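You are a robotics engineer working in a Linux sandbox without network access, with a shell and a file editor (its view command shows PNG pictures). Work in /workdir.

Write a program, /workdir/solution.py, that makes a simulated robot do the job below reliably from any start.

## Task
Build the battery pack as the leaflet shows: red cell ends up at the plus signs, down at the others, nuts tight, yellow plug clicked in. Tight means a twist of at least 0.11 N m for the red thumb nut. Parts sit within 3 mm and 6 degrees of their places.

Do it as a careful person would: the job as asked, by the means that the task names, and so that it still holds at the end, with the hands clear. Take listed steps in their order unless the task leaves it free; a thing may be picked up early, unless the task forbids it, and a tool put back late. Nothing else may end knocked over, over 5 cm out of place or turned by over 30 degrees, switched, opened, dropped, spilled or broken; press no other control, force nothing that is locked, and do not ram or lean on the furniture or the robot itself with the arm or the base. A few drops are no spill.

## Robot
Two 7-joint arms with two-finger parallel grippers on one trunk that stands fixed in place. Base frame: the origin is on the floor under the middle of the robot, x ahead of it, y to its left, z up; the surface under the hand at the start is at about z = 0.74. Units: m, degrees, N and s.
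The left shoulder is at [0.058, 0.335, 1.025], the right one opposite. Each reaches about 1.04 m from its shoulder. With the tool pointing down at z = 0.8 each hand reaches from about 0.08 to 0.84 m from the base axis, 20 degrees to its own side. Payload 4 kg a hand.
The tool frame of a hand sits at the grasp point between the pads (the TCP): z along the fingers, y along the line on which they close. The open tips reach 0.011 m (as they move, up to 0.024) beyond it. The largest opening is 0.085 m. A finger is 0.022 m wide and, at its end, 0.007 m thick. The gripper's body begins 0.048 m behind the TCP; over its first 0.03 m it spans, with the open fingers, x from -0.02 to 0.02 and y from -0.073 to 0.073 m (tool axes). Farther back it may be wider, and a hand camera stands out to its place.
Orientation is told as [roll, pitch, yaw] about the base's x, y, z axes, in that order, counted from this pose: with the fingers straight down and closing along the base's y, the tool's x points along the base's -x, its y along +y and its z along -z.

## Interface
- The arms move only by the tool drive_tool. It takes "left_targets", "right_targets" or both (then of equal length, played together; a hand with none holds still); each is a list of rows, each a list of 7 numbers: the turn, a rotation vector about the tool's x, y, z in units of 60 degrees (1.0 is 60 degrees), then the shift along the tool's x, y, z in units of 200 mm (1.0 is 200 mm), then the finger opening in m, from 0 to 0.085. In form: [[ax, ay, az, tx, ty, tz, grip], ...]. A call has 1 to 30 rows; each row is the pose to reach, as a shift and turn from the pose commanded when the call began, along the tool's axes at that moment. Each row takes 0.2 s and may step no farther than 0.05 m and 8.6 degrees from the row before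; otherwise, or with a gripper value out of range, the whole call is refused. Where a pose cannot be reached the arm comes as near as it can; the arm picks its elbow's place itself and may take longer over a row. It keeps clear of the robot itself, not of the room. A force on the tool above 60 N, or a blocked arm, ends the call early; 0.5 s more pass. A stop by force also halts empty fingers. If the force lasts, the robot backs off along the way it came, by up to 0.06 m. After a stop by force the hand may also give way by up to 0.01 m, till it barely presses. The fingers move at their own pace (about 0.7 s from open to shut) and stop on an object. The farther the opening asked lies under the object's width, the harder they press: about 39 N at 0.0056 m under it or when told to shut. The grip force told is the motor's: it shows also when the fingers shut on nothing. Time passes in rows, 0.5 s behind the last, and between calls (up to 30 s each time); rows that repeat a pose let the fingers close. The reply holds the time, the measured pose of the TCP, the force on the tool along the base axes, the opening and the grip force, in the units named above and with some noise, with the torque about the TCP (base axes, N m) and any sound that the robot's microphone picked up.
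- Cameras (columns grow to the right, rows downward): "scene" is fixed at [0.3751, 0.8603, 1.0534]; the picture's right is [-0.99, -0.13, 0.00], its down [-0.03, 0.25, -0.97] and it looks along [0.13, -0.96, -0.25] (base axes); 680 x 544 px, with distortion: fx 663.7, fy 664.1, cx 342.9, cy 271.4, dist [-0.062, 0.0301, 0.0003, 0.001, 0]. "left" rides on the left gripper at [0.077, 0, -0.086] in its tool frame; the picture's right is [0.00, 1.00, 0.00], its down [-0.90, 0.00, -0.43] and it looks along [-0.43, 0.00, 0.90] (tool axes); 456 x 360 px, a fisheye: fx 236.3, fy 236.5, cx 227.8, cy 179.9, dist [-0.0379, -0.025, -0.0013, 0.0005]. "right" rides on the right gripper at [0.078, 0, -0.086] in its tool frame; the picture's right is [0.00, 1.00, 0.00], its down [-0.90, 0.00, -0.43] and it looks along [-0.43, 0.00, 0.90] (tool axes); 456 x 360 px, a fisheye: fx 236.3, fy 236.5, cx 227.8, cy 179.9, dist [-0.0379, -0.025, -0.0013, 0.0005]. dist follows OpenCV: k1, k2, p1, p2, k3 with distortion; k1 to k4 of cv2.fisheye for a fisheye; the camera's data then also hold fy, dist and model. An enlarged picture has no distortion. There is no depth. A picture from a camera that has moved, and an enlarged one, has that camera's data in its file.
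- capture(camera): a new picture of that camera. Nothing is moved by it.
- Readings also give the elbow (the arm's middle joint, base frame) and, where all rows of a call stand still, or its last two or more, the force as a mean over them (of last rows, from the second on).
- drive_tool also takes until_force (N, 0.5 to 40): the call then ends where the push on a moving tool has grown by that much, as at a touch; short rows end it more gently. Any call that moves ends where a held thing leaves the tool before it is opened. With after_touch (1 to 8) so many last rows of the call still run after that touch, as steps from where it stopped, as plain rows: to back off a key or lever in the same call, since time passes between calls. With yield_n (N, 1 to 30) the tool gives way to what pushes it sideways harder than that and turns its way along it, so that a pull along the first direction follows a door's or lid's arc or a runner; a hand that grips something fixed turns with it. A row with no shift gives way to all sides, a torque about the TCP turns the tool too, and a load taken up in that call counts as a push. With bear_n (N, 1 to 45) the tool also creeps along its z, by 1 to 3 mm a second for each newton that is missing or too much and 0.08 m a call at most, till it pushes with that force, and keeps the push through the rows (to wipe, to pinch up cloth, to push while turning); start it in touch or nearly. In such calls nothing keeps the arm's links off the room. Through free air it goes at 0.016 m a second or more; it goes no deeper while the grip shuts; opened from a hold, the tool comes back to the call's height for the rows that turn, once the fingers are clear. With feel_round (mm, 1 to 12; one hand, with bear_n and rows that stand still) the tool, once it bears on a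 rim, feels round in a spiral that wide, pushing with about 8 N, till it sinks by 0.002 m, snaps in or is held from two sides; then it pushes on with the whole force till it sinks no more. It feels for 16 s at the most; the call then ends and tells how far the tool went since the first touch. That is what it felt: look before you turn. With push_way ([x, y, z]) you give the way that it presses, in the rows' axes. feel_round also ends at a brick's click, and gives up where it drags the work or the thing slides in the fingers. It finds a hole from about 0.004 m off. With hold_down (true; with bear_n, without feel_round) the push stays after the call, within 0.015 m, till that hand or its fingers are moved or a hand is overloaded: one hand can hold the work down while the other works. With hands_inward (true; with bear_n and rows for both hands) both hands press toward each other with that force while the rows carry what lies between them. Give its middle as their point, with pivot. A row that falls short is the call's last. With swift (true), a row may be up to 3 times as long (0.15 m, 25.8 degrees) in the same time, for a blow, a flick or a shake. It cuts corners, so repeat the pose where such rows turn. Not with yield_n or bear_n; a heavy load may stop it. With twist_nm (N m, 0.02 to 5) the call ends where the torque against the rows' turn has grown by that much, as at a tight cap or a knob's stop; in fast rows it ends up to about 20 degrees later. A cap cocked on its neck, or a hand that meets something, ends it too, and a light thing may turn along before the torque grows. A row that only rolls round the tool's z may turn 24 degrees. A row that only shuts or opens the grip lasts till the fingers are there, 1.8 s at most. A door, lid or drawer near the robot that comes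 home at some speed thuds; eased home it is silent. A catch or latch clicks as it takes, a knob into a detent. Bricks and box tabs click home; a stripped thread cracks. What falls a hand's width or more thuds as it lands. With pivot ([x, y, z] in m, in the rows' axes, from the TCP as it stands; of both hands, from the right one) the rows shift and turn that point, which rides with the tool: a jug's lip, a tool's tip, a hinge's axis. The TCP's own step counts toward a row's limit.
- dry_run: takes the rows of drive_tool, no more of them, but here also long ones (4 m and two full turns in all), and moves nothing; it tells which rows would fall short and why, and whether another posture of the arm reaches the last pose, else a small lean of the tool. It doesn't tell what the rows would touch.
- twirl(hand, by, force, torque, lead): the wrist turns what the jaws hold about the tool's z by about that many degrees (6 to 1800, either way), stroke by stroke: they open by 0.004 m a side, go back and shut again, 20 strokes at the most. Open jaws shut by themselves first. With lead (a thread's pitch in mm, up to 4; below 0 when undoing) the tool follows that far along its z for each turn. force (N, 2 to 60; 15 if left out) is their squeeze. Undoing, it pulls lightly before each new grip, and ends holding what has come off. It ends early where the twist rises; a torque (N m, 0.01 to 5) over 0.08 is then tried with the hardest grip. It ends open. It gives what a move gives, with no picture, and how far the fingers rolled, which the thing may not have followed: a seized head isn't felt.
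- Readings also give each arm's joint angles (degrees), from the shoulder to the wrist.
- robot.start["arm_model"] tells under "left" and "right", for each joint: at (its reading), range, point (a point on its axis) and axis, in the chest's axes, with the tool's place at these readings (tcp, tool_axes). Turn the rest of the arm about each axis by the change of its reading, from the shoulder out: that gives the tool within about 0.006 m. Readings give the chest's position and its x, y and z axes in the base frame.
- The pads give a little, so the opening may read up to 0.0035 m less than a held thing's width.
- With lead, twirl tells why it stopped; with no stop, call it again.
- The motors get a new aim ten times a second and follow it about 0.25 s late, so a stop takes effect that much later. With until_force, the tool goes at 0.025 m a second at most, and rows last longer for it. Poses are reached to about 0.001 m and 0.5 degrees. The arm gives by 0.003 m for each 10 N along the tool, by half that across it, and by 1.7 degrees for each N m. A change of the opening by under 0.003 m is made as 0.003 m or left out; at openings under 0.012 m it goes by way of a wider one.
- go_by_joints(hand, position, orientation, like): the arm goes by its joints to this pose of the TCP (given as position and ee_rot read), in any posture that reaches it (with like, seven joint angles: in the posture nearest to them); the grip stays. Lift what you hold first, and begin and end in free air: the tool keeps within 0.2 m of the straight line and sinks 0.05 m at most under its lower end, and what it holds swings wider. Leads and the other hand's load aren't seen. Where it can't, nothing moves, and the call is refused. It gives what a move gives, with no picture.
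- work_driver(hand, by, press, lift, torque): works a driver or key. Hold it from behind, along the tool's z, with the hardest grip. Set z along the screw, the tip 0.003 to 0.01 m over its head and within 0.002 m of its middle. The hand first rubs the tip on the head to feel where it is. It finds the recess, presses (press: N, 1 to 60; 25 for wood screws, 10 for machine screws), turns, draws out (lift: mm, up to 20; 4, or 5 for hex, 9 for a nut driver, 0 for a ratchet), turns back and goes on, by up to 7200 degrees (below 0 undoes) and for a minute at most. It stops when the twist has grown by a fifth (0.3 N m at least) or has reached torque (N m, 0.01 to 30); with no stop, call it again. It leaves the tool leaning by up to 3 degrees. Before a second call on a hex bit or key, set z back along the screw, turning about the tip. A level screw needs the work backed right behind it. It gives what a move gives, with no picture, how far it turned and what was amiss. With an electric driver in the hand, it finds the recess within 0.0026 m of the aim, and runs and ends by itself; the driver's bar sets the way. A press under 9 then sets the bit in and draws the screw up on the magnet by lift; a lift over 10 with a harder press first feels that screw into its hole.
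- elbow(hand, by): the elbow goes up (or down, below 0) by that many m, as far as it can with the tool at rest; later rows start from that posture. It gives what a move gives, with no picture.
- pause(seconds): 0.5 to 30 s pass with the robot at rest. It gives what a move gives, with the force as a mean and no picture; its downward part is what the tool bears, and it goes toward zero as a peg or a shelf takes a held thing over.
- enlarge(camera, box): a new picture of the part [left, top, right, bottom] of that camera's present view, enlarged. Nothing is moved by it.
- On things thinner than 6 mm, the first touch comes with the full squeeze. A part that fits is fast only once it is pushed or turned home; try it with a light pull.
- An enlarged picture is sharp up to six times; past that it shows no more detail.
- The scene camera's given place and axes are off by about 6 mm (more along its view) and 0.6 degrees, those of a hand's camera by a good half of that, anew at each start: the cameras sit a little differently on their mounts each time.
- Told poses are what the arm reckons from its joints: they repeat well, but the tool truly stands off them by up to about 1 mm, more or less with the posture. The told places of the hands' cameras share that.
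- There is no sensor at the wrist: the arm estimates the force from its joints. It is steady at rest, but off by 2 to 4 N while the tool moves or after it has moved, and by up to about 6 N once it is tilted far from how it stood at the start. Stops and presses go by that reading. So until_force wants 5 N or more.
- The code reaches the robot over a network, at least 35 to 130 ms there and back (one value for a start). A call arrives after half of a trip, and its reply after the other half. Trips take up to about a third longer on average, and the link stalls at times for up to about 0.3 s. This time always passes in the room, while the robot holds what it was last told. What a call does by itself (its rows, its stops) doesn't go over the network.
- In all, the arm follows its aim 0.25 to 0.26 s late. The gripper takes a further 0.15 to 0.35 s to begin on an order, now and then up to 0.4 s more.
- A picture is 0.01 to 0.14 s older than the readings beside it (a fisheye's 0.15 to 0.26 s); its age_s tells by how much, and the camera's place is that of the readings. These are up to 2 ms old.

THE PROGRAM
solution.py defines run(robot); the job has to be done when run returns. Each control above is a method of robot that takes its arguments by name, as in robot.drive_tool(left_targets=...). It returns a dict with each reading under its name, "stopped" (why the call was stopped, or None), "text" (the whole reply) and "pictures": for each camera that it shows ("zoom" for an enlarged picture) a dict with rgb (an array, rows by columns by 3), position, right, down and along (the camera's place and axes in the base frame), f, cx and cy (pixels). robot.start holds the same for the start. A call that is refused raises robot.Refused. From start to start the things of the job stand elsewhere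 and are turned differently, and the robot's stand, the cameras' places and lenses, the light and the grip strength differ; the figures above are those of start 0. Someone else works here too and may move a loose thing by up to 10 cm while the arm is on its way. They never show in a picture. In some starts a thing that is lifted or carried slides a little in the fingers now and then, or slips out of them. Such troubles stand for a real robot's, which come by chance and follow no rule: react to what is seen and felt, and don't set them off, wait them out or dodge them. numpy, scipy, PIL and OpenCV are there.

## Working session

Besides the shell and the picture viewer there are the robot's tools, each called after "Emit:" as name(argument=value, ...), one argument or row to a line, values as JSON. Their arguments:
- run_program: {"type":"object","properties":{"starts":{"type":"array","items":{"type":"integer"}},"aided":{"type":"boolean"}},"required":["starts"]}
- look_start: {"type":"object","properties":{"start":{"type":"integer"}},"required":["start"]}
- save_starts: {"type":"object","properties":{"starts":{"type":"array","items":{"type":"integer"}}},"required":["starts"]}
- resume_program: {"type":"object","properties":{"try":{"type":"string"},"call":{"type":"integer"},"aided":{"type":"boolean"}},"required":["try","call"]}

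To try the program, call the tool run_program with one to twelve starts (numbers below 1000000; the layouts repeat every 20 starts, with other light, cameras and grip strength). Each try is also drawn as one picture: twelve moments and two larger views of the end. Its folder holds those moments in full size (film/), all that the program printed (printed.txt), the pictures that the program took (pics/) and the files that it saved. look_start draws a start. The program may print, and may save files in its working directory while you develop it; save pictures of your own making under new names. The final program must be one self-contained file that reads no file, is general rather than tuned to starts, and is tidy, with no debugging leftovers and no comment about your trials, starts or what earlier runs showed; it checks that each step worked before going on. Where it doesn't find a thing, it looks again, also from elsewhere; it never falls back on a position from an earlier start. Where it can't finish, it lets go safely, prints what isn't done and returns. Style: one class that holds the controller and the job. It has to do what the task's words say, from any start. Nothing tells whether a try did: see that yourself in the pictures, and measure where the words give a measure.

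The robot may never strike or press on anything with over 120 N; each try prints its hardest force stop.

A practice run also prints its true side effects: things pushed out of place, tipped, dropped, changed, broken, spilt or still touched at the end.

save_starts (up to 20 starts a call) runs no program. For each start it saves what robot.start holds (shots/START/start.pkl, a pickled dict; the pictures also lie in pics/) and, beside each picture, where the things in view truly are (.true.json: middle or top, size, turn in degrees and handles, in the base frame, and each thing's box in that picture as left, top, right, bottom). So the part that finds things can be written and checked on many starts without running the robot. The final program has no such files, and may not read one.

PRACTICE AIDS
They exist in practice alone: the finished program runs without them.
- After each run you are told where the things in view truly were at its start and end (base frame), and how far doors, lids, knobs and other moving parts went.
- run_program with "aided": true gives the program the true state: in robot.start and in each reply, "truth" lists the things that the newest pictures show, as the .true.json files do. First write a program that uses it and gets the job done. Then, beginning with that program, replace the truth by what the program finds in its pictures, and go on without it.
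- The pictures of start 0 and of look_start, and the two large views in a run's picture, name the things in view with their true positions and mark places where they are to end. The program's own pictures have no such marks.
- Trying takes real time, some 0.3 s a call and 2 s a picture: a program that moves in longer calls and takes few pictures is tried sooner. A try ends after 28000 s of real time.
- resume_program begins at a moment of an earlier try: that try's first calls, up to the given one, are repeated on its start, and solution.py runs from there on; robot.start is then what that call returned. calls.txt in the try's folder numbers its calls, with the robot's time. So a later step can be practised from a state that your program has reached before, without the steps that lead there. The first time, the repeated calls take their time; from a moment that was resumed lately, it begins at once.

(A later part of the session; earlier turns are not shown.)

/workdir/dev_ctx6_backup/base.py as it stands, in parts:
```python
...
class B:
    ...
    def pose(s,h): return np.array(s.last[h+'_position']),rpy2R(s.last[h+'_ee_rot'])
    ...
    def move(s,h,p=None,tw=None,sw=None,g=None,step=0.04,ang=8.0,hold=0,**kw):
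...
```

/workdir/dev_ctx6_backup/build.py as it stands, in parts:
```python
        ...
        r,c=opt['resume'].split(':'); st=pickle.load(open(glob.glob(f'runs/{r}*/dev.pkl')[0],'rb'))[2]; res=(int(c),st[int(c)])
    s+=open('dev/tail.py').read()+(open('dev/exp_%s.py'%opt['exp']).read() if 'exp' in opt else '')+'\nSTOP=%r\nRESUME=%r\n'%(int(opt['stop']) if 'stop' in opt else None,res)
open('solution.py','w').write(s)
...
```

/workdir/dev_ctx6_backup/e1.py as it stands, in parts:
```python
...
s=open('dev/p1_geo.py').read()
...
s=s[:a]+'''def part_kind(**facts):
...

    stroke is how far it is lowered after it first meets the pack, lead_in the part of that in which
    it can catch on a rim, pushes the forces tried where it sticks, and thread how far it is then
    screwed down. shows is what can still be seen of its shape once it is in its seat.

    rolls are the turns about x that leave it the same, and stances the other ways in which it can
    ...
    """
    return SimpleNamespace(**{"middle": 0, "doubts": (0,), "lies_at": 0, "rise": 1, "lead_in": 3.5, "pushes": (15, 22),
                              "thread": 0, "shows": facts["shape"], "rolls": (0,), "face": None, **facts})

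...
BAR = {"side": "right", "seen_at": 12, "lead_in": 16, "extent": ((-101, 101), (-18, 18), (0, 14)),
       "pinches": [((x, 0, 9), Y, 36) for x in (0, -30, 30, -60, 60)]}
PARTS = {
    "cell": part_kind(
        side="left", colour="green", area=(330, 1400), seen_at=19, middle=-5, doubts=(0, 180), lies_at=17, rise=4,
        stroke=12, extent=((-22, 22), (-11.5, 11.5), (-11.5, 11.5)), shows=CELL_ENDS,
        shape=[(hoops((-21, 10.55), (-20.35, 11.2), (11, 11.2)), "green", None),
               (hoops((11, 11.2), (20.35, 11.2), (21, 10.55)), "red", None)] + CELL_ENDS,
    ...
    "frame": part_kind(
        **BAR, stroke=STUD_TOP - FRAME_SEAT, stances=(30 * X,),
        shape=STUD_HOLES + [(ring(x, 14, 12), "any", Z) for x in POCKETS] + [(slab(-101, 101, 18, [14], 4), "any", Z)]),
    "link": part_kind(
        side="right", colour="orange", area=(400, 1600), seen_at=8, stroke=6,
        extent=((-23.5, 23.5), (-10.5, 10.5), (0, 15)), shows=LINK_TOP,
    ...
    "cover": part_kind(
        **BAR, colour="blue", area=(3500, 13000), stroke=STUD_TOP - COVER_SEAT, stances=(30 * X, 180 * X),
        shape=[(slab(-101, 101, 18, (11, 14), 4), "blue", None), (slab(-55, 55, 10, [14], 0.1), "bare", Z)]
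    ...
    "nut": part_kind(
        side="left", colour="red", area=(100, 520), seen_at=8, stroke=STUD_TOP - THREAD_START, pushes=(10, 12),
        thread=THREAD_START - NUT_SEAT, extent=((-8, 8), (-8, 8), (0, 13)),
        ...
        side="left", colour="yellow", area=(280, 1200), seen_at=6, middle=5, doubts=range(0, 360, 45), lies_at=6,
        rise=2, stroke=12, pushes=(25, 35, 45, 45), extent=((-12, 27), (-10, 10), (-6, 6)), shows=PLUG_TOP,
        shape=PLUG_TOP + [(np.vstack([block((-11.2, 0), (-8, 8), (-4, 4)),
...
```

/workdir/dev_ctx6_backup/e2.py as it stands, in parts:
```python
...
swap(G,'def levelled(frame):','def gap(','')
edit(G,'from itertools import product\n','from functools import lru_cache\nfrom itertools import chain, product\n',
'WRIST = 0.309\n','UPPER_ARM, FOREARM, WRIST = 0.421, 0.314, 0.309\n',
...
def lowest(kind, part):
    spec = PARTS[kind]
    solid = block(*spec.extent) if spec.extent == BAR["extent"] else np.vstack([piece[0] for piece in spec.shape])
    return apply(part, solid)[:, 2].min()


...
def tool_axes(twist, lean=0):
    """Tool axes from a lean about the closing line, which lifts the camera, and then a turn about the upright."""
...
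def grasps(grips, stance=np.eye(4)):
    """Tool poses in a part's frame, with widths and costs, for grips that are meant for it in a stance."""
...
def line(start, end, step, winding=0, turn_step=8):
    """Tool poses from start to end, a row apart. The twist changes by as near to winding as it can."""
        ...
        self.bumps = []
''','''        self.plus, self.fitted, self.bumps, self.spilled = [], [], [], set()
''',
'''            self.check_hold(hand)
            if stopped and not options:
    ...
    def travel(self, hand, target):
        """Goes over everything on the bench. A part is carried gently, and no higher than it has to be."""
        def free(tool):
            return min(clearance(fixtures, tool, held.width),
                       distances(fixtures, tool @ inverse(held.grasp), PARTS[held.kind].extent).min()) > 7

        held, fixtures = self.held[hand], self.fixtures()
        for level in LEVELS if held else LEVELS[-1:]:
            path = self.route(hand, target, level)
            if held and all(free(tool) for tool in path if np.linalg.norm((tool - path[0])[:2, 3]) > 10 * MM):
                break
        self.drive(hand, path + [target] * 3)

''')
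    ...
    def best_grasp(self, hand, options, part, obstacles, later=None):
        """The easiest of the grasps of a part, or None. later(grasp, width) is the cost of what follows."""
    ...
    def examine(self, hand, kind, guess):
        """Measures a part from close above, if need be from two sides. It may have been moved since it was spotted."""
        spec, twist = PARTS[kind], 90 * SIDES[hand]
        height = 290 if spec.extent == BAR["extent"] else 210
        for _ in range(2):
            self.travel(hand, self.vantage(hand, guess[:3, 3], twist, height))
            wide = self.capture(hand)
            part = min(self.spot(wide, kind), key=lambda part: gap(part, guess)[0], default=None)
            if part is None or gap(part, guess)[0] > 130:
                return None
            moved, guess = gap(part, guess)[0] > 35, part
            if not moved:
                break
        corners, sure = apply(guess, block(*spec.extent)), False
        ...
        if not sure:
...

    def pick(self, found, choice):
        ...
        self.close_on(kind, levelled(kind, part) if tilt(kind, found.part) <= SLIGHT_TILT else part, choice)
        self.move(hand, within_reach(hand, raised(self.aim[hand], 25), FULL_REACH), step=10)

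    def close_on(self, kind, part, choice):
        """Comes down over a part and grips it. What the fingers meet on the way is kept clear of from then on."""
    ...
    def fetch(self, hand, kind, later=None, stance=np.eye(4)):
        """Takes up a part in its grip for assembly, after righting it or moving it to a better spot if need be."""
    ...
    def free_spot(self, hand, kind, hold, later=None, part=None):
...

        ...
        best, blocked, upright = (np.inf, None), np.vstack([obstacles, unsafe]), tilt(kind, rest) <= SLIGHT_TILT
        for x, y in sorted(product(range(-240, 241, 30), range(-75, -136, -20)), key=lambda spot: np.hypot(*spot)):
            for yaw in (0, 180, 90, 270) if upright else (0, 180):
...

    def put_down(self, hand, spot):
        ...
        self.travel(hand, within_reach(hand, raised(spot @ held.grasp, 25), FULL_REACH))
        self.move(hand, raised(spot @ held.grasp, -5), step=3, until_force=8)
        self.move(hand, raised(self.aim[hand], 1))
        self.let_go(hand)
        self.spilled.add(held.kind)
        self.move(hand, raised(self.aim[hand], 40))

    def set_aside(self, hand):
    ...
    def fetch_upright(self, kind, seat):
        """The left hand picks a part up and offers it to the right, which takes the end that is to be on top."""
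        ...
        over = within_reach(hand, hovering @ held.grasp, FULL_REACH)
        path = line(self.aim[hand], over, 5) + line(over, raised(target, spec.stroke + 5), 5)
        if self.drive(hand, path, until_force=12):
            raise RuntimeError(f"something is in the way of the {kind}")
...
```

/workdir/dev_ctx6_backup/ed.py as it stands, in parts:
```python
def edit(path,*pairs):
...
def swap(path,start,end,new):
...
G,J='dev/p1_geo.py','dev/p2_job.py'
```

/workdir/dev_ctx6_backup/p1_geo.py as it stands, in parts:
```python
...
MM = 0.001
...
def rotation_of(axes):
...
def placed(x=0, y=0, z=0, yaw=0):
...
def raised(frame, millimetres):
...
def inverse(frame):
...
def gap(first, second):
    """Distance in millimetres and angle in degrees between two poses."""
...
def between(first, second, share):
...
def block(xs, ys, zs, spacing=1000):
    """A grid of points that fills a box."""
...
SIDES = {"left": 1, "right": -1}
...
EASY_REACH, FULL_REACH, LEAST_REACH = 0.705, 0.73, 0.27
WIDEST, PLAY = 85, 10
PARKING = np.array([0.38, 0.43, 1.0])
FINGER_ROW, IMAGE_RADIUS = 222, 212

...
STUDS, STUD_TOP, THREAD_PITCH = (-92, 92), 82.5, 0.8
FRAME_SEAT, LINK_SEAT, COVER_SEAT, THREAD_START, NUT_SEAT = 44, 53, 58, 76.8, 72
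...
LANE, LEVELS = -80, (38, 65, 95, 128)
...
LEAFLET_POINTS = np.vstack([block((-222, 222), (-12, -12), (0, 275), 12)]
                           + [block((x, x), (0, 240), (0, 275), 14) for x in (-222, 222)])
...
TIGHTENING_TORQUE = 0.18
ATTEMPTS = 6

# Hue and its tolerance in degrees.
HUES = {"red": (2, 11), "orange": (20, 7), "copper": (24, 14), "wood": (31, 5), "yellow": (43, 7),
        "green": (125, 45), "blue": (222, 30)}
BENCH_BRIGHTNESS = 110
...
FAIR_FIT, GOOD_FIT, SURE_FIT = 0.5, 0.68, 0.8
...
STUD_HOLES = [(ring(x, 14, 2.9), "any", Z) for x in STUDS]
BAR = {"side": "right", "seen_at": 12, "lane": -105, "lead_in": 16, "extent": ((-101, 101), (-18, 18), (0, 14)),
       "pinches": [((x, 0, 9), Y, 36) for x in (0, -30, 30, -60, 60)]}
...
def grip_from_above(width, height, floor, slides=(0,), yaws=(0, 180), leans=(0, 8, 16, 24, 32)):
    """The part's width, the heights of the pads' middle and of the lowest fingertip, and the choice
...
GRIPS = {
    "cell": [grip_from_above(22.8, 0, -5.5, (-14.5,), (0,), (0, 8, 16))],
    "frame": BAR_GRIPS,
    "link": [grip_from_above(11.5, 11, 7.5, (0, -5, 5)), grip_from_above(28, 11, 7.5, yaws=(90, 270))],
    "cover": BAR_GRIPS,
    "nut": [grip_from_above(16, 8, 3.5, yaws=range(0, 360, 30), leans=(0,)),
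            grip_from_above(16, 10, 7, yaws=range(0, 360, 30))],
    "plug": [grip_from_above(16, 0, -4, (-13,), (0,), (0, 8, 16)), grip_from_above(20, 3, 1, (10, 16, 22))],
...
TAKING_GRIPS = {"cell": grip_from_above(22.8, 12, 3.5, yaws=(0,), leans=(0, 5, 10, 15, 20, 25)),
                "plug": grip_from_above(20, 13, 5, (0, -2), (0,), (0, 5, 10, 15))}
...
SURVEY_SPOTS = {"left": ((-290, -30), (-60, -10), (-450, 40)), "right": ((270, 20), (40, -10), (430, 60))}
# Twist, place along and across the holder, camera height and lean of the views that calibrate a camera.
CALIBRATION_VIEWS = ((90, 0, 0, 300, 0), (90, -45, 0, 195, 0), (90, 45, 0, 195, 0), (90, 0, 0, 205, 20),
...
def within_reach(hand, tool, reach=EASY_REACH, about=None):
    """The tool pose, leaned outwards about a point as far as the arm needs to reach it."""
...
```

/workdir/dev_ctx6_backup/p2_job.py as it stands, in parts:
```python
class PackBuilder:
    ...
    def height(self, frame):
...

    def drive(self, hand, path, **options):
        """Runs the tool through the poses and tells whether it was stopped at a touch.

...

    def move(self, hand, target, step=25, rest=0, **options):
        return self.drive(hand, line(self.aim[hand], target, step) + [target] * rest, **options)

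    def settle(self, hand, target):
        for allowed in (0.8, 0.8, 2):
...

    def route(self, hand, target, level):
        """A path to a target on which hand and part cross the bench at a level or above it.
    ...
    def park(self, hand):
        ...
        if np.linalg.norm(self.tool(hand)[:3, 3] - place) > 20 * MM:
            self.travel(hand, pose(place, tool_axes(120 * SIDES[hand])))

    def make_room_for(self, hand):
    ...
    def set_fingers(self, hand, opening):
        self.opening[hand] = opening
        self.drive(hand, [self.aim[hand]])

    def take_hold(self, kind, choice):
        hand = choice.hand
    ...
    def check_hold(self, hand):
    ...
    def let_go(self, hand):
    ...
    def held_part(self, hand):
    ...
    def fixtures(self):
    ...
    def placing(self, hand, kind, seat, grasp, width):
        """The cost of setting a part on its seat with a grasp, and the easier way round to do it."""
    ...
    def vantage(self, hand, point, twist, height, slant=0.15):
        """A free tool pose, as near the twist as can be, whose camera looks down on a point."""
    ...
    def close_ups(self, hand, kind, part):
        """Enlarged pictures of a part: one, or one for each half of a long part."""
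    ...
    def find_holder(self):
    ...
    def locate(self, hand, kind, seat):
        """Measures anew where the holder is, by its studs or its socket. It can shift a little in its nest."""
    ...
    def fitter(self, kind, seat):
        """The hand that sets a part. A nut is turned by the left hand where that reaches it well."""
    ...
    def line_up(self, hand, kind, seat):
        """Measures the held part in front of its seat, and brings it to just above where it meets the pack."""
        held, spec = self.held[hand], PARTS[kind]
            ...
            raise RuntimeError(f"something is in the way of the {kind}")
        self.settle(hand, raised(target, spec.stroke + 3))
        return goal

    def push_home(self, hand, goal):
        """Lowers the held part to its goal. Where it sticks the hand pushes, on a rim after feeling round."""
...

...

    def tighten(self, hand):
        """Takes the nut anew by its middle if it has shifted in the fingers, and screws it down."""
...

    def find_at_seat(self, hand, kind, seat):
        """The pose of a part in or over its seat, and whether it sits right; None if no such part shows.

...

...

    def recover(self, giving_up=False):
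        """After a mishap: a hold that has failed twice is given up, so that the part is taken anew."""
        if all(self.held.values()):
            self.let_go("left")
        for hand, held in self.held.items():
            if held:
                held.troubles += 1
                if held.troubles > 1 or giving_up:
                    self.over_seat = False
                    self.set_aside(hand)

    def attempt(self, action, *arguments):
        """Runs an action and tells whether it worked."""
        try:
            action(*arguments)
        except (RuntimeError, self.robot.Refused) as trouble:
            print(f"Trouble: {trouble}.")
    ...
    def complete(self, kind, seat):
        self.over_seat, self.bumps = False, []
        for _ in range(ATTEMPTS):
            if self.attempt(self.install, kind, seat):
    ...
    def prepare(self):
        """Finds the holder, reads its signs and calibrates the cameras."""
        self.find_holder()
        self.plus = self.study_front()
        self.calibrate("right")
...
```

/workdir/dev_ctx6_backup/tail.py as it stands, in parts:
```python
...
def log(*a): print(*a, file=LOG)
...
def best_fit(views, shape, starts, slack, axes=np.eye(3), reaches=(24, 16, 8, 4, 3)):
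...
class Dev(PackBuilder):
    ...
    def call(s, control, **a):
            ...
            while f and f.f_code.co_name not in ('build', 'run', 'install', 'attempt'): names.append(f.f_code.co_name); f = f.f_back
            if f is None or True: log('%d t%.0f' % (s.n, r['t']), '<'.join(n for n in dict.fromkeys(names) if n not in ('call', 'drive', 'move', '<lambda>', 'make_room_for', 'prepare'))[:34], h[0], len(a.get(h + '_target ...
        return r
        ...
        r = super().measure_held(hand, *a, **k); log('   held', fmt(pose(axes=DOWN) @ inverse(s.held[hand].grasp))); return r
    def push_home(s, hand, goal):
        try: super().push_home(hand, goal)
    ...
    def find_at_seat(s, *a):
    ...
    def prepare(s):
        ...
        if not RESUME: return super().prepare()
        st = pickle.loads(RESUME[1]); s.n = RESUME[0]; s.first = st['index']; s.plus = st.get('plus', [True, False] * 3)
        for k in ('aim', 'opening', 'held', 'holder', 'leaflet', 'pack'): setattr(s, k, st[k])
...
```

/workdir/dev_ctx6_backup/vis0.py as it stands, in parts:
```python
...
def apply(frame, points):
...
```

```bash
cd /workdir && grep -E "held|fit locate" runs/017_start313/log.txt | cut -c1-150; cat dev/ed.py; cat > /tmp/e.py <<'E'
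import sys; sys.path.insert(0,'dev')
from ed import *
edit(G,
'''PARKING = np.array([0.38, 0.43, 1.0])
''','''PARKING, PARKED_TWIST, PARKED_JOINTS = np.array([0.38, 0.43, 1.0]), 120, [-35, 12, -25, 108, 5, 66, 68]
# Millimetres by which the arm gives for each newton that it pushes down.
GIVE = 0.5
''',
'''ATTEMPTS = 6
''','''ATTEMPTS = 6
# The places round a seat's middle at which a part is tried, and how far it may lag behind a dip that went in.
DIPS = [0.35 * np.sqrt(number) * np.array([np.cos(2.4 * number), np.sin(2.4 * number)]) for number in range(12)]
LAG = 1.4
''',
'''    stroke is how far it is lowered after it first meets the pack, lead_in the part of that in which
    it can catch on a rim, pushes the forces tried where it sticks, and thread how far it is then
    screwed down. shows is what can still be seen of its shape once it is in its seat.
''','''    stroke is how far it is lowered after it comes level with the pack, dip what is left of that when
    it is past the rim of its seat, pushes the forces tried where it sticks, and thread how far it is
    then screwed down. shows is what can still be seen of its shape once it is in its seat.
''',
'''"rise": 1, "lead_in": 3.5, "pushes": (15, 22),
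                              "lane": LANE, "thread": 0, "shows": facts["shape"], "rolls": (0,), "face": None, **facts})''',
'''"rise": 1, "long": False, "pushes": (15, 22),
                              "lane": LANE, "thread": 0, "shows": facts["shape"], "rolls": (0,), "face": None, **facts})''',
'"lane": -105, "lead_in": 16, ','"lane": -105, "long": True, ',
'        stroke=12, extent=((-22, 22)','        stroke=12, dip=8, extent=((-22, 22)',
'stroke=STUD_TOP - FRAME_SEAT, ','stroke=STUD_TOP - FRAME_SEAT, dip=22.4, ',
'seen_at=8, stroke=6,','seen_at=8, stroke=6, dip=1.2,',
'stroke=STUD_TOP - COVER_SEAT, ','stroke=STUD_TOP - COVER_SEAT, dip=8.4, ',
'stroke=STUD_TOP - THREAD_START, pushes','stroke=STUD_TOP - THREAD_START, dip=1, pushes',
'rise=2, stroke=12, pushes','rise=2, stroke=12, dip=6.8, pushes',
'''            grip_from_above(16, 10, 7, yaws=range(0, 360, 30))],''',
'''            grip_from_above(16, 8, 2, yaws=range(0, 360, 30), leans=(8, 16, 24)),
            grip_from_above(16, 10, 7, yaws=range(0, 360, 30), leans=(0,))],''',
'if spec.extent == BAR["extent"] else np.vstack','if spec.long else np.vstack')
swap(J,'    def drive(self','    def move(self','''    def drive(self, hand, path, pressing=False, **options):
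        """Runs the tool through the poses and tells whether it was stopped at a touch.

        Rows count from the commanded pose, which is reckoned along as the aim. The readings correct
        that reckoning in free air, but not while the tool may be pressing on something.
        """
        for first in range(0, len(path), 30):
            targets = path[first:first + 30]
            steps = [inverse(self.aim[hand]) @ target for target in targets]
            rows = [np.r_[rotation_of(step[:3, :3]) / 60, step[:3, 3] / 0.2, self.opening[hand] * MM].tolist()
                    for step in steps]
            reply = self.call("drive_tool", **{hand + "_targets": rows}, **options)
            stopped, limited, tool = reply["stopped"], "out of reach" in reply["text"], self.tool(hand)
            distance, angle = gap(targets[-1], tool)
            trust = 1 if stopped or limited else 0 if pressing else 1 if distance > 1.5 or angle > 0.9 else 0.25
            self.aim[hand] = between(targets[-1], tool, trust)
            if stopped and "held thing" in stopped:
                self.call("pause", seconds=0.5)
            self.check_hold(hand)
            if limited and (distance > 10 or angle > 5):
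                self.wound.add(hand)
                raise RuntimeError(f"the {hand} arm is at its limit")
            if stopped and not options:
                raise RuntimeError(f"the {hand} arm was {stopped}")
            if stopped:
                return True
        return False

''')
edit(J,
'''        self.plus, self.fitted, self.bumps, self.spilled = [], [], [], set()
        self.snapped = self.over_seat = self.located = False
''','''        self.plus, self.fitted, self.bumps, self.spilled, self.wound = [], [], [], set(), set(SIDES)
        self.located = self.over_seat = self.entered = self.snapped = False
''',
'''    def settle(self, hand, target):''','''    def bear(self, hand, force, rows=15, **options):
        """Pushes straight down. The push stays on afterwards."""
        self.drive(hand, [self.aim[hand]] * rows, bear_n=force, push_way=(-self.aim[hand][2, :3]).tolist(), **options)
        self.aim[hand] = raised(self.tool(hand), -GIVE * self.readings[hand + "_contact_force"][2])

    def lift(self, hand, millimetres, rest=0):
        """Goes straight up from where the tool is, however hard it was pressing."""
        tool = self.tool(hand)
        target = within_reach(hand, raised(tool, millimetres), FULL_REACH)
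        self.drive(hand, [tool] + line(tool, target, 10) + [target] * rest)
        if gap(self.tool(hand), target)[0] > 4:
            self.move(hand, target, rest=rest)

    def settle(self, hand, target):''',
'''            path = self.route(hand, target, level)
            if held and all(free(tool) for tool in path if np.linalg.norm((tool - path[0])[:2, 3]) > 10 * MM):
                break
''','''            path = self.route(hand, target, level)
            if held and all(free(tool) for tool, following in zip([start] + path, path)
                            if np.linalg.norm((following - start)[:2, 3]) > MM):
                break
''',
'''        held, fixtures = self.held[hand], self.fixtures()
        for level''','''        held, start, fixtures = self.held[hand], self.aim[hand], self.fixtures()
        for level''',
'''            self.travel(hand, pose(place, tool_axes(120 * SIDES[hand])))
''','''            self.travel(hand, pose(place, tool_axes(PARKED_TWIST * SIDES[hand])))

    def unwind(self):
        """Parks each arm whose joints may be wound up, and gives it a posture that leaves them room."""
        while self.wound:
            hand = min(self.wound)
            self.attempt(self.park, hand)
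            self.wound.remove(hand)
            with suppress(self.robot.Refused):
                self.call("go_by_joints", hand=hand, position=(PARKING * [1, SIDES[hand], 1]).tolist(),
                          orientation=[0, 0, PARKED_TWIST * SIDES[hand]], like=PARKED_JOINTS)
                self.aim[hand] = self.tool(hand)
''',
'''        self.drive(hand, [self.aim[hand]])

    def take_hold''','''        self.drive(hand, [self.aim[hand]], pressing=True)

    def take_hold''',
'''height = 290 if spec.extent == BAR["extent"] else 210''','''height = 290 if spec.long else 210''',
'''        self.move(hand, within_reach(hand, raised(self.aim[hand], 25), FULL_REACH), step=10)
''','''        self.lift(hand, 25)
''',
'''        self.move(hand, raised(spot @ held.grasp, -5), step=3, until_force=8)
        self.move(hand, raised(self.aim[hand], 1))
        self.let_go(hand)
        self.spilled.add(held.kind)
        self.move(hand, raised(self.aim[hand], 40))
''','''        self.move(hand, raised(spot @ held.grasp, -5), step=3, pressing=True, until_force=8)
        self.move(hand, raised(self.tool(hand), 0.5))
        self.let_go(hand)
        self.spilled.add(held.kind)
        self.lift(hand, 40)
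''',
'''sorted(product(range(-240, 241, 30), range(-75, -136, -20)), key''','''sorted(FREE_SPOTS, key''',
'''        path = line(self.aim[hand], over, 5) + line(over, raised(target, spec.stroke + 5), 5)
''','''        path = line(self.aim[hand], over, 5) + line(over, raised(target, spec.dip + 9), 5)
''',
'''        self.settle(hand, raised(target, spec.stroke + 3))
        return goal
''','''        self.settle(hand, raised(target, spec.dip + 7))
        return goal
''',
'''brings it to just above where it meets the pack."""''','''brings it to just above the seat's rim."""''')
swap(J,'    def push_home(self','    def tighten(self','''    def shortfall(self, hand, goal):
        """By how many millimetres the held part is above a goal, at its higher end."""
        corners = block(*PARTS[self.held[hand].kind].extent)
        return (apply(self.held_part(hand), corners) - apply(goal, corners))[:, 2].max() / MM

    def enter(self, hand, goal):
        """Dips the held part past the rim of its seat, too lightly to jam it, till it finds the way in.

        As a last resort the hand feels round with it, unless it is long enough to be cocked by that.
        """
        held, spec = self.held[hand], PARTS[self.held[hand].kind]
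        self.snapped = False
        for x, y in DIPS:
            high, low = (placed(x, y, spec.dip + above) @ goal @ held.grasp for above in (7, 0))
            self.drive(hand, [high] * 3 + line(high, low, 1.5) + [low] * 2, pressing=True)
            if self.shortfall(hand, goal) < spec.dip + LAG:
                return placed(x / 2, y / 2) @ goal
        if not spec.long:
            self.bear(hand, 10, rows=2, feel_round=3)
        if self.shortfall(hand, goal) > spec.dip + LAG:
            self.lift(hand, spec.stroke - spec.dip + 10)
            raise RuntimeError(f"the {held.kind} doesn't find its way into its seat")
        return pose(np.r_[self.held_part(hand)[:2, 3], goal[2, 3]], goal[:3, :3])

    def push_home(self, hand, goal):
        """Lowers the held part to its goal, and pushes where it sticks. The plug has to click."""
        held = self.held[hand]
        self.entered = True
        self.move(hand, raised(goal @ held.grasp, -3), step=3, pressing=True, until_force=10)
        for force in PARTS[held.kind].pushes:
            if self.shortfall(hand, goal) > 2.8 or (held.kind == "plug" and not self.snapped):
                self.bear(hand, force)

''')
swap(J,'    def find_at_seat(self','    def recover(self','''    def find_at_seat(self, views, kind, seat):
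        """The pose of a part in or over its seat, and whether it sits right; None if no such part shows.

        Sideways there is more leeway, because the holder can shift a little in its nest.
        """
        spec, goal = PARTS[kind], self.holder @ seat
        starts = (raised(goal, above) for above in np.arange(0, spec.stroke + spec.thread + 3, 4))
        part, quality = best_fit(views, spec.shows, starts, (1, 1, 3, 1.5, 1.5, 2), reaches=(16, 8, 4, 3))
        if quality < (GOOD_FIT if kind in ("frame", "nut") else FAIR_FIT):
            return None, False
        points = np.vstack([points for points, _, facing in spec.shows if facing is None or goal[2, :3] @ facing > 0])
        return part, np.all(np.abs(apply(part, points) - apply(goal, points)) < MM * np.array([5, 5, 3.2]))

    def look_over_seat(self, hand, kind, seat):
        """Like find_at_seat, with views from above and from the front."""
        views, above = [], apply(self.holder, [seat[0, 3], 0, max(seat[2, 3], 60 * MM)])
        self.make_room_for(hand)
        for twist, slant in ((90, 0.15), (0, 0.4)):
            self.travel(hand, self.vantage(hand, above, twist * SIDES[hand], 180, slant))
            views += self.close_ups(hand, kind, self.holder @ seat)
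        return self.find_at_seat(views, kind, seat)

    def retake(self, hand, kind, seat):
        """Grips a part that was left at its seat, if there is one. Gives its goal if it is past the rim.

        Otherwise it is lifted off. A part that has been pushed in is never pulled, lest the pack come along.
        """
        spec, (part, _) = PARTS[kind], self.look_over_seat(hand, kind, seat)
        if part is None:
            return None
        goal = raised(self.holder @ seat, spec.thread)
        rise = self.height(part) - self.height(goal)
        standing = pose(part[:3, 3], goal[:3, :3])
        grip, stance = (TAKING_GRIPS[kind], inverse(pose(axes=seat[:3, :3]))) if kind in TAKING_GRIPS else (
            GRIPS[kind][0], np.eye(4))
        choice = self.best_grasp(hand, grasps([grip], stance), standing, self.fixtures())
        if choice is None:
            raise RuntimeError(f"the {kind} can't be gripped where it is")
        self.opening[hand] = choice.width + PLAY
        self.travel(hand, within_reach(hand, raised(standing @ choice.grasp, 45), FULL_REACH))
        self.close_on(kind, standing, choice)
        if self.entered or rise < spec.dip + LAG:
            return raised(standing, -max(rise, 0))
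        self.lift(hand, spec.stroke + 10)
        return None

    def install(self, kind, seat):
        """Brings a part to its seat, fastens it and looks whether it sits right."""
        hand, goal = self.fitter(kind, seat), None
        if self.over_seat and not self.held[hand]:
            goal = self.retake(hand, kind, seat)
        if goal is None:
            self.over_seat = self.entered = False
            if not self.located:
                self.locate(hand, kind, seat)
            if not self.held[hand] and kind in TAKING_GRIPS:
                self.fetch_upright(kind, seat)
            elif not self.held[hand] and kind == "nut":
                self.fetch(hand, kind)
            elif not self.held[hand]:
                self.fetch(hand, kind, lambda grasp, width: self.placing(hand, kind, seat, grasp, width)[0])
            goal = self.enter(hand, self.line_up(hand, kind, seat))
        self.push_home(hand, goal)
        if kind == "nut":
            self.tighten(hand)
        else:
            self.let_go(hand)
        self.lift(hand, 45, rest=3)
        views = self.close_ups(hand, kind, self.holder @ seat)
        if not (self.find_at_seat(views, kind, seat)[1] or self.look_over_seat(hand, kind, seat)[1]):
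            raise RuntimeError(f"the {kind} isn't seen in its seat")

''')
swap(J,'    def recover(self','    def attempt(self','''    def recover(self, giving_up=False):
        """After a mishap: a hold that has failed twice is given up, so that the part is taken anew."""
        if all(self.held.values()):
            self.let_go("left")
        for hand, held in self.held.items():
            if held and self.entered:
                self.let_go(hand)
        self.unwind()
        for hand, held in self.held.items():
            if held:
                held.troubles += 1
                if held.troubles > 1 or giving_up:
                    self.over_seat = False
                    self.set_aside(hand)

''')
edit(J,'''        self.over_seat, self.bumps = False, []
''','''        self.over_seat, self.entered, self.bumps = False, False, []
''','''        self.find_holder()
        self.plus''','''        self.unwind()
        self.find_holder()
        self.plus''')
edit(G,'from functools import','from contextlib import suppress\nfrom functools import',
'''# Twist, place along''','''# Where a part may be put down: in front of the holder and beside it.
FREE_SPOTS = [(x, y) for x, y in product(range(-330, 331, 30), range(25, -136, -20)) if y < -60 or abs(x) > 200]
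# Twist, place along''')
edit('dev/tail.py','''\'j4 %.0f j7 %.0f' % (r[h + '_joint angles'][3], r[h + '_joint angles'][6])''','''\'J(%s)' % ' '.join('%.0f' % v for v in r[h + '_joint angles'])''',
'''    def push_home(s, hand, goal):''','''    def shortfall(s, hand, goal):
        r = super().shortfall(hand, goal); e = apply(inverse(s.holder), [s.held_part(hand)[:3, 3], goal[:3, 3]]) / MM
        if sys._getframe(1).f_code.co_name == 'enter': log('   dip', s.held[hand].kind, 'lag %.2f' % (r - PARTS[s.held[hand].kind].dip), 'off %.2f %.2f' % tuple((e[0] - e[1])[:2]))
        return r
    def push_home(s, hand, goal):''',
'''s.plus = st.get('plus', [True, False] * 3)''','''s.plus = st.get('plus', [True, False] * 3); s.wound = set()''')
E
python3 /tmp/e.py && cat dev/fake.py
```

```text
   fit locate feat [275, 277] x1 q 0.85 [489.82 -57.42 741.17 | -0.0 -0.0 -91.4] d [0.09 0.06 0.00 | 0.0 -0.0 -0.1]
   fit measure_held frame [292, 293] x1 q 0.82 [384.88 -54.88 837.80 | 0.0 -0.2 -91.6] d [-0.26 0.17 -0.28 | 0.1 -0.0 0.0]
   held [24.74 0.17 -27.24 | 0.1 -0.0 0.0]
   fit measure_held frame [361, 362] x1 q 0.81 [489.86 -58.81 835.89 | -0.1 -0.5 -91.5] d [-0.06 -0.31 0.30 | 0.0 -0.1 0.0]
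   held [24.68 -0.14 -26.94 | 0.1 -0.1 0.0]
   fit locate feat [364, 366] x1 q 0.73 [489.39 -57.34 741.17 | -0.0 -0.0 -91.5] d [-0.07 -0.43 0.00 | -0.0 0.0 -0.1]
def edit(path,*pairs):
    s=open(path).read()
    for old,new in zip(pairs[::2],pairs[1::2]):
        assert s.count(old)==1,(s.count(old),old)
        s=s.replace(old,new)
    open(path,'w').write(s)
def swap(path,start,end,new):
    s=open(path).read(); assert s.count(start)==1,start
    a=s.index(start); b=s.index(end,a); open(path,'w').write(s[:a]+new+s[b:])
G,J='dev/p1_geo.py','dev/p2_job.py'
"""Fake robot with perfect arms and no pictures: catches typos in the job's paths, with random mishaps."""
import sys,pickle,random,traceback
exec(open('dev/p1_geo.py').read()+open('dev/p2_job.py').read())
start=pickle.load(open('shots/0/start.pkl','rb'))
P=float(sys.argv[2]) if len(sys.argv)>2 else 0
class Fake:
    class Refused(Exception): pass
    def __init__(s):
        s.start=start; s.r={k:v for k,v in start.items() if k!='pictures'}; s.n=s.rows=0; s.b=None
    def T(s,h): return pose(s.r[h+'_position'],Rotation.from_euler('xyz',s.r[h+'_ee_rot'],degrees=True).as_matrix()@DOWN)
    def put(s,h,T):
        s.r[h+'_position']=T[:3,3].tolist(); s.r[h+'_ee_rot']=Rotation.from_matrix(T[:3,:3]@DOWN).as_euler('xyz',degrees=True).tolist()
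    def reply(s,**k): s.n+=1; return {**s.r,'stopped':None,'text':'heard: snap',**k}
    def drive_tool(s,left_targets=None,right_targets=None,**o):
        h='left' if left_targets else 'right'; rows=np.array(left_targets or right_targets); assert 1<=len(rows)<=30
        prev=np.eye(4)
        for r in rows:
            T=pose(r[3:6]*.2,turn(r[:3]*60)); d,a=gap(prev,T); prev=T
            if d>50 or a>8.6: print('REFUSED',d,a,[f.name for f in traceback.extract_stack()][-7:]); raise s.Refused('step')
        T0=s.T(h); tw=twist_and_swing(T0,middle_twist(h,T0)-SIDES[h]*s.r[h+'_joint angles'][6])[0]
        for r in rows:
            U=T0@pose(r[3:6]*.2,turn(r[:3]*60)); tw=twist_and_swing(U,tw)[0]; j7=SIDES[h]*(middle_twist(h,U)-tw); s.rows+=1
            c=clearance(s.b.fixtures(),U,max(r[6],s.r[h+'_opening'] if r[6]==0 else 0)/MM) if s.b.plus else 9
            if stretch(h,U)>0.7335 or stretch(h,U)<0.245 or abs(j7)>172 or wrist_bend(h,U)>112 or c<-1:
                print('LIMIT',h,round(stretch(h,U),3),round(j7),round(wrist_bend(h,U)),round(c,1),[f.name for f in traceback.extract_stack()][-7:-3]); break
        s.r[h+'_joint angles']=[0]*6+[j7]
        s.put(h,s.T(h)@T)
        g=rows[-1,6]; assert 0<=g<=.085,g
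        if g==0 and s.r[h+'_opening']>0.012:
            f=sys._getframe()
            while f and f.f_code.co_name!='take_hold': f=f.f_back
            if f: s.r[h+'_opening']=f.f_locals['choice'].width*MM*(random.random()>P)
            elif random.random()<P/8: s.r[h+'_opening']=0
        elif g>0: s.r[h+'_opening']=g
        if 'until_force' in o and random.random()<P:
            s.put(h,raised(s.T(h),random.choice([5,9,14]))); return s.reply(stopped='touch')
        return s.reply()
    def pic(s,h):
        c=s.b.cameras[h]; T=s.T(h)@c.mount
        return {**c.lens,'position':T[:3,3],'right':T[:3,0],'down':T[:3,1],'along':T[:3,2]}
    def pause(s,seconds): return s.reply()
    def capture(s,camera): return s.reply(pictures={camera:s.pic(camera)})
    def enlarge(s,camera,box): return s.reply(pictures={'zoom':s.pic(camera)})
    def twirl(s,hand,by,**k): s.r[hand+'_opening']=.024; return s.reply(stopped=random.choice([None,'the torque asked for']))
def fit(views,shape,start,slack,axes=None,reaches=None): return start,(0.9 if random.random()>P else 0.1)
def best_fit(views,shape,starts,*a,**k):
    st=list(starts); return st[0],(0.9 if random.random()>P else 0.1)
def shows_face(*a): return True
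def R(*v): return pose(axes=turn(v))
def lying(kind,x,y,z,yaw,rot=(0,0,0)):
    T=placed(x,y,0,yaw)@R(*rot); return raised(T,z-lowest(kind,T)/MM)
class B(PackBuilder):
    def prepare(s):
        s.holder=placed(random.uniform(440,713),random.uniform(-90,60),740,-90+random.uniform(-6,6)); s.plus=[True,False]*3
        s.leaflet=apply(s.holder@placed(0,135),LEAFLET_POINTS)
        s.loose={'cell':placed(-250,-70,17,100),'frame':placed(260,0,0,80),'link':placed(220,-60,0,30),'cover':placed(330,0,0,95),'nut':placed(-200,-70),'plug':placed(-190,10,6,40)}
    def spot(s,view,kind): return [s.holder@s.loose[kind]]
    def put_down(s,hand,spot):
        h=s.held[hand]; k=h.kind; super().put_down(hand,spot); T=inverse(s.holder)@spot; a=tilt(k,T)
        z=levelled(k,T)[:3,2] if a>SLIGHT_TILT else T[:3,2]; ax=np.cross(z,Z); ax/=np.linalg.norm(ax)+1e-9
        new=0 if a<45 else 180 if a>150 else (118 if k=='link' else 90)
        if a>SLIGHT_TILT: T=turned_about(T,T[:3,3],(a-new)*ax)
        else: T=pose(T[:3,3],turn(heading(T)*Z))
        s.loose[k]=raised(T,-lowest(k,T)/MM); print('   put',k,hand[0],'w',h.width,'tilt %.0f gap %.1f'%(a,(lowest(k,spot)-s.holder[2,3])/MM),(T[:2,3]/MM).round(),end=';')
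    def clutter(s,*a): return s.fixtures()
    def bench_view(s,view,h): return np.full(PLAN.shape,110.),np.ones(PLAN.shape[:2],bool)
import time
if sys.argv[1]=='odd':
    for case in [('cell',0,-80,0,0,(0,90,0)),('cell',-39,0,10,0,(0,90,0)),('cell',-53,5,22,-56),('cell',0,-30,6,0),('cell',0,-49,0,0),('cell',0,60,0,20),('cell',11,-47,0,70,(0,-15,0)),
        ('nut',0,-80,0,0,(180,0,0)),('nut',-38,-49,0,0,(180,0,0)),('nut',-40,-27,6,0),('nut',-290,-70,0,39,(90,0,0)),('nut',0,-47,0,0,(90,0,0)),('nut',0,-47,0,90,(90,0,0)),('nut',50,0,72,0),
        ('link',99,-58,0,31,(180,0,0)),('link',69,-31,6,172,(118,0,0)),('link',0,-80,0,90,(118,0,0)),('link',67,-34,6,160),('link',0,-30,6,0),('link',30,5,58,40),
        ('plug',116,-121,0,0,(90,0,0)),('plug',116,-60,0,90,(90,0,0)),('plug',116,-35,6,0),('plug',100,-80,0,0,(0,-90,0)),('cover',0,-57,0,0),('frame',0,-42,6,0)]:
        random.seed(len(str(case))); r=Fake(); b=r.b=B(r); b.prepare(); k=case[0]; b.loose[k]=lying(*case); t=time.process_time()
        for kind,seat in b.steps():
            if kind==k: break
            b.pack=np.vstack([b.pack, apply(seat, block(*PARTS[kind].extent, 6))])
        print(case,'x%.2f'%b.holder[0,3],end=''); ok=b.attempt(b.fetch,PARTS[k].side,k); print(' ->',ok,'%.0fs'%(time.process_time()-t))
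else:
  for seed in range(int(sys.argv[1])):
    random.seed(seed); r=Fake(); r.b=B(r); r.b.build(); print('seed',seed,'calls',r.n,'rows',r.rows,'x',r.b.holder[0,3].round(3),'cpu %.0f'%time.process_time())
```

```bash
cd /workdir && cat > /tmp/e.py <<'E'
import sys; sys.path.insert(0,'dev')
from ed import *
edit('dev/fake.py','''    def pause(s,seconds)''','''    def go_by_joints(s,hand,position,orientation,like):
        s.r[hand+'_position']=position; s.r[hand+'_ee_rot']=orientation; s.r[hand+'_joint angles']=like; return s.reply()
    def pause(s,seconds)''','''    def clutter(s,*a)''','''    def shortfall(s,*a): return super().shortfall(*a)+(4 if P and random.random()<.85 else 0)
    def clutter(s,*a)''','''        s.leaflet=apply(s.holder@placed(0,135),LEAFLET_POINTS)
''','''        s.leaflet=apply(s.holder@placed(0,135),LEAFLET_POINTS); s.unwind()
''')
E
python3 /tmp/e.py; (timeout 500 python3 dev/fake.py 4 0 2>&1 | tail -20) & (timeout 500 python3 dev/fake.py 5 0.1 2>&1 | sort | uniq -c | sort -rn | cut -c1-200 | head -50); wait
```

```text
   put nut l w 16 tilt 0 gap 0.0 [  0. -75.];The pack is built.
seed 0 calls 493 rows 3151 x 0.671 cpu 6
Trouble: the nut doesn't get tight.
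The pack is built.
seed 1 calls 478 rows 2667 x 0.477 cpu 10
   put nut l w 16 tilt 0 gap 0.0 [  0. -75.];The pack is built.
seed 2 calls 486 rows 3225 x 0.701 cpu 16
The pack is built.
seed 3 calls 463 rows 2629 x 0.505 cpu 20
     10 Trouble: the cell is no longer where it was.
      9 Trouble: the left hand met something on its way to the cell.
      6 Trouble: the cell can't be made out in the left hand.
      5 Trouble: the right hand doesn't see the offered cell.
      4 Trouble: the right hand missed the cell.
      4 Trouble: the left hand met something on its way to the nut.
      3 Trouble: the left hand missed the cell.
      3 Trouble: the cell slipped out of the left hand.
      3 Trouble: something is in the way of the nut.
      3 The pack is built.
      2 Trouble: the plug can't be made out in the left hand.
      2 Trouble: the link can't be made out in the right hand.
      2 Trouble: the left hand missed the nut.
      2 Trouble: the cell slipped out of the right hand.
      2 Trouble: something is in the way of the link.
      2 Trouble: something is in the way of the cell.
      1 seed 4 calls 953 rows 6016 x 0.504 cpu 47
      1 seed 2 calls 963 rows 7031 x 0.701 cpu 32
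      1 seed 1 calls 760 rows 4598 x 0.477 cpu 18
      1 seed 0 calls 768 rows 5329 x 0.671 cpu 10
      1 Trouble: the right hand met something on its way to the link.
      1 Trouble: the right hand met something on its way to the frame.
      1 Trouble: the right hand met something on its way to the cover.
      1 Trouble: the right hand met something on its way to the cell.
      1 Trouble: the right hand doesn't see the offered plug.
      1 Trouble: the plug slipped out of the left hand.
      1 Trouble: the plug doesn't find its way into its seat.
      1 Trouble: the nut slipped out of the left hand.
      1 Trouble: the nut doesn't find its way into its seat.
      1 Trouble: the link is no longer where it was.
      1 Trouble: the link doesn't find its way into its seat.
      1 Trouble: the left hand met something on its way to the plug.
      1 Trouble: the frame slipped out of the right hand.
      1 Trouble: the frame can't be made out in the right hand.
      1 Trouble: the cover slipped out of the right hand.
      1 Trouble: the cell doesn't find its way into its seat.
      1 Trouble: the cell can't be made out in the right hand.
      1 Trouble: something is in the way of the plug.
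      1 Trouble: no nut was found that can be picked up.
      1 Not fitted: nut, nut, plug.
      1 Not fitted: cell, frame, link, link, link, cover, nut, nut, plug.
      1 LIMIT right 0.64 99 70 -2.6 ['fetch', 'pick', 'close_on', 'move']
      1 LIMIT right 0.64 99 70 -2.3 ['pick', 'close_on', 'settle', 'move']
      1 LIMIT right 0.64 99 70 -2.3 ['fetch', 'pick', 'close_on', 'move']
      1 LIMIT right 0.559 -95 47 -2.8 ['fetch', 'pick', 'close_on', 'move']
      1 LIMIT left 0.601 -22 55 -2.0 ['relay', 'pick', 'close_on', 'move']
      1 LIMIT left 0.503 34 23 -2.2 ['relay', 'pick', 'close_on', 'move']
      1 LIMIT left 0.503 34 22 -4.0 ['pick', 'close_on', 'settle', 'move']
      1 LIMIT left 0.502 34 22 -3.3 ['relay', 'pick', 'close_on', 'move']
      1 LIMIT left 0.502 34 21 -2.8 ['fetch', 'relay', 'pick', 'lift']
```

```bash
cd /workdir && sed -n '526,600p' runs/014_start309/log.txt | grep -vE "^[0-9]+ t" | cut -c1-190 | head -40; grep -A3 "fit find_at_seat plug" runs/014_start3{09,19,11,17,06}/log.txt | grep "fit find" | sed -E 's/.*start([0-9]+).*(x[0-9] q [0-9.]+).* d /\1 \2 /' | awk '{printf "%s %s %s;", $1,$4,$5} END{print ""}'
```

```text
PRINT Trouble: the left hand missed the nut.
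   spot nut 467 ['[843.58 335.32 740.59 | -0.0 0.0 36.5]']
   spot nut 469 ['[842.44 336.30 740.59 | -0.0 0.0 27.8]']
   fit examine nut [470] x7 q 0.49 [837.42 333.07 743.34 | -22.2 46.9 30.4] d [-5.95 -0.52 2.76 | -10.1 50.2 4.5]
   fit fit_fallen nut [471] x120 q 0.49 [843.36 337.03 741.26 | 12.5 -10.3 -61.3] d [1.15 0.21 0.67 | 10.2 -13.8 -88.9]
   fit fit_fallen nut [471, 473] x1 q 0.43 [845.23 336.88 740.55 | 13.1 -22.6 -57.5] d [0.98 1.33 -1.14 | 6.8 -9.3 4.2]
   fit fit_fallen nut [471] x3 q 0.92 [835.29 330.89 751.97 | 40.1 96.4 99.6] d [-8.85 4.88 7.96 | -4.3 104.5 1.0]
   fit fit_fallen nut [471, 473] x1 q 0.48 [838.03 331.08 747.74 | 29.4 122.8 95.4] d [-1.52 -4.40 1.93 | 15.0 17.4 -3.2]
   spot nut 475 []
   spot nut 477 ['[842.63 335.25 740.59 | -0.0 0.0 -12.6]']
   spot nut 480 []
   spot nut 482 []
   spot nut 484 []
PRINT Trouble: no nut was found that can be picked up.
   spot nut 487 ['[843.66 335.31 740.59 | -0.0 0.0 43.0]']
   spot nut 489 ['[842.42 336.39 740.59 | -0.0 0.0 43.6]']
   fit examine nut [490] x7 q 0.50 [837.42 332.89 743.50 | -15.0 50.9 47.2] d [-6.04 0.92 2.91 | 4.9 51.2 6.6]
   fit fit_fallen nut [491] x120 q 0.58 [837.57 341.70 745.78 | 8.5 73.8 -80.9] d [0.15 7.19 5.19 | 39.8 73.7 -117.0]
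   fit fit_fallen nut [491, 493] x1 q 0.52 [837.55 341.59 747.75 | 9.5 82.9 -82.4] d [-1.32 -1.21 0.84 | -3.1 7.5 -3.6]
   fit fit_fallen nut [491] x3 q 0.97 [835.27 330.98 751.87 | 40.2 96.4 99.7] d [-8.92 4.78 5.48 | -4.2 88.7 0.5]
   fit fit_fallen nut [491, 493] x1 q 0.60 [836.30 331.56 748.58 | 44.1 103.2 96.6] d [-0.13 -3.35 0.98 | 6.5 1.0 1.8]
PICK nut [836.30 331.56 748.58 | 44.1 103.2 96.6] left cost 114.0 [-0.18 19.40 4.14 | -90.2 89.4 53.6]
   fit pick nut [498] x7 q 0.78 [837.28 332.49 755.20 | 49.3 101.4 99.5] d [-0.06 6.69 0.94 | -0.7 -0.9 4.7]
PRINT Trouble: the nut is no longer where it was.
   spot nut 501 ['[843.48 335.34 740.59 | -0.0 0.0 37.9]']
   spot nut 503 ['[842.37 336.03 740.59 | -0.0 0.0 64.7]']
   fit examine nut [504] x7 q 0.48 [837.57 332.93 742.88 | -6.6 54.2 66.9] d [-4.86 3.01 2.29 | 22.0 46.3 6.9]
   fit fit_fallen nut [505] x120 q 0.58 [837.83 341.62 745.24 | 22.0 67.6 -62.2] d [3.11 6.50 4.65 | 64.2 53.2 -116.5]
   fit fit_fallen nut [505, 507] x1 q 0.47 [837.43 341.44 748.16 | 24.0 76.4 -65.4] d [-2.47 -1.23 1.06 | -0.2 8.3 -4.7]
   fit fit_fallen nut [505] x2 q 0.98 [835.31 330.77 752.05 | 43.8 95.5 102.6] d [-7.78 4.96 2.38 | -2.1 67.6 3.4]
   fit fit_fallen nut [505, 507] x1 q 0.81 [836.36 331.88 746.98 | 38.9 100.8 94.9] d [-0.02 -5.15 1.21 | 4.6 0.4 -6.8]
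PICK nut [836.36 331.88 746.98 | 38.9 100.8 94.9] left cost 115.5 [0.77 19.92 6.09 | -90.2 15.3 -15.8]
   fit pick nut [512] x4 q 0.89 [836.72 331.44 751.12 | 30.7 96.8 92.4] d [-0.94 4.06 -0.12 | -4.0 -0.9 -7.3]
   settled 0.42 mm 0.24 deg
   spot nut 526 ['[634.13 -27.01 740.76 | -0.0 0.0 81.3]']
   spot nut 528 ['[632.47 -26.73 740.76 | -0.0 0.0 87.3]']
   fit examine nut [529] x7 q 0.42 [630.52 -30.91 739.12 | -36.4 46.4 80.8] d [-4.26 1.75 -1.64 | 5.2 53.4 0.4]
309 0.82 [13.65;309 0.72 [2.20;309 0.64 [6.14;309 0.61 [5.10;309 0.62 [5.21;319 0.73 [1.88;319 0.74 [2.22;319 0.73 [2.26;319 0.74 [1.87;319 0.73 [1.91;311 0.77 [4.57;311 0.76 [5.21;311 0.79 [6.24;311 0.77 [4.56;311 0.76 [3.63;317 0.74 [1.91;317 0.74 [2.12;317 0.73 [2.14;317 0.72 [2.16;317 0.72 [2.27;306 0.69 [3.70;306 0.72 [3.69;306 0.74 [3.28;306 0.72 [3.28;306 0.74 [2.57;
```

```bash
cd /workdir && grep -h "fit find_at_seat plug" runs/012*/log.txt runs/011*/log.txt runs/014_start31[45]/log.txt | sed -E 's/.*(x[0-9] q [0-9.]+).* d /\1 /' | tr '\n' ';'; cat dev/dv.py | head -50; python3 dev/dv.py 014:309 471 473 505 507 498 529
```

```text
x4 q 0.64 [0.58 -0.83 -2.25 | 0.0 -0.7 0.3];x4 q 0.71 [-0.01 -0.88 2.26 | -0.4 -0.2 1.7];x4 q 0.71 [0.78 -0.89 2.39 | -0.4 -0.3 1.5];x4 q 0.65 [1.22 -0.35 -0.98 | 0.3 -0.9 -0.2];x4 q 0.63 [0.50 0.42 -0.42 | 0.2 -1.2 0.2];x4 q 0.64 [0.70 -0.06 1.04 | -0.5 1.2 0.2];x4 q 0.61 [1.30 0.63 -1.47 | 0.3 -1.0 0.4];x4 q 0.62 [0.46 1.15 -0.92 | 0.3 -1.1 -0.1];x4 q 0.65 [-0.04 1.43 -0.23 | -0.2 0.7 0.1];x4 q 0.64 [0.76 0.60 -0.89 | 0.2 0.5 -0.0];x4 q 0.65 [0.70 -0.60 -0.86 | 0.1 -0.3 -0.2];import sys,glob,pickle,cv2,numpy as np
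sys.path.insert(0,'dev')
from mont import mont
exec(open('dev/p1_geo.py').read()+open('dev/p2_job.py').read())
np.set_printoptions(precision=2,suppress=True,linewidth=200)
def fmt(T): return '[%s | %s]' % (' '.join('%.2f' % v for v in T[:3, 3] / MM), ' '.join('%.1f' % v for v in rotation_of(T[:3, :3])))
class Run:
    def __init__(s,r):
        s.dir=glob.glob('runs/'+r.replace(':','_start')+('' if ':' in r else '*'))[0]; s.views,s.fits,s.states=pickle.load(open(s.dir+'/dev.pkl','rb'))
    def view(s,n):
        v=dict(s.views[n]); f=sorted(glob.glob(s.dir+'/pics/*.png'),key=lambda x:int(x.split('/')[-1].split('_')[0]))[-len(s.views):][list(s.views).index(n):]
        v['rgb']=cv2.imread(f[0])[:,:,::-1].copy(); v['smooth']=cv2.GaussianBlur((v['rgb']*v['gains']).astype('float32'),(0,0),0.7)
        v['fingers']=finger_mask(v,v['hands'] if 'hands' in v else s.old_hands(n)); return v
    def old_hands(s,n):
        import re
        H={}
        for l in open(s.dir+'/log.txt'):
            m=re.match(r'(\d+) t\d+ \S+ (\w) \d+ \[(.*?)\] \[(.*?)\] F .* o([\d.]+) j4',l)
            if m and int(m[1])<=n: H[m[2]]=(pose(np.array(m[3].split(),float)*MM,Rotation.from_euler('xyz',eval(m[4]),degrees=True).as_matrix()@DOWN),float(m[5]))
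        return list(H.values())
    def builder(s,n):
        b=PackBuilder.__new__(PackBuilder); v=s.views[n]; b.holder,b.leaflet,b.pack=v['holder'],v['leaflet'],v['pack']; return b
def show(rgb): return np.ascontiguousarray((255*np.clip(rgb/255.,0,1)**0.75).astype('uint8')[:,:,::-1])
def overlay(v,shape,T,text=''):
    im=show(v['rgb']*v['gains'])
    for P,N,c in outline(v,shape,T):
        px=project(v,apply(T,P)); e,ok=find_edges(v,px,N,c,3); good=ok&(np.abs(((px-e)*N).sum(1))<1.3)
        for q,g in zip(px,good): cv2.circle(im,tuple(np.round(q).astype(int)),1,(255,255,0) if g else (255,0,255),-1)
    cv2.drawContours(im,cv2.findContours(v['fingers'],cv2.RETR_LIST,cv2.CHAIN_APPROX_SIMPLE)[0],-1,(0,160,0),1)
    cv2.putText(im,text,(4,16),0,0.5,(0,255,255),1); return im
if __name__=='__main__':
    r=Run(sys.argv[1]); ims=[]
    for n in map(int,sys.argv[2:]):
        F=[f for f in r.fits if n in f[2]]; v=r.view(n)
        if F:
            f=max(F,key=lambda f:f[-1][1]); ims.append(overlay(v,f[3],f[-1][0],'%d %s %s q%.2f'%(n,f[0],f[1],f[-1][1])))
        else:
            ims.append(show(v['rgb']*v['gains'])); cv2.putText(ims[-1],str(n),(4,16),0,0.5,(0,255,255),1)
    mont(ims,min(4,len(ims)),'dev/m.png',0.9)
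```

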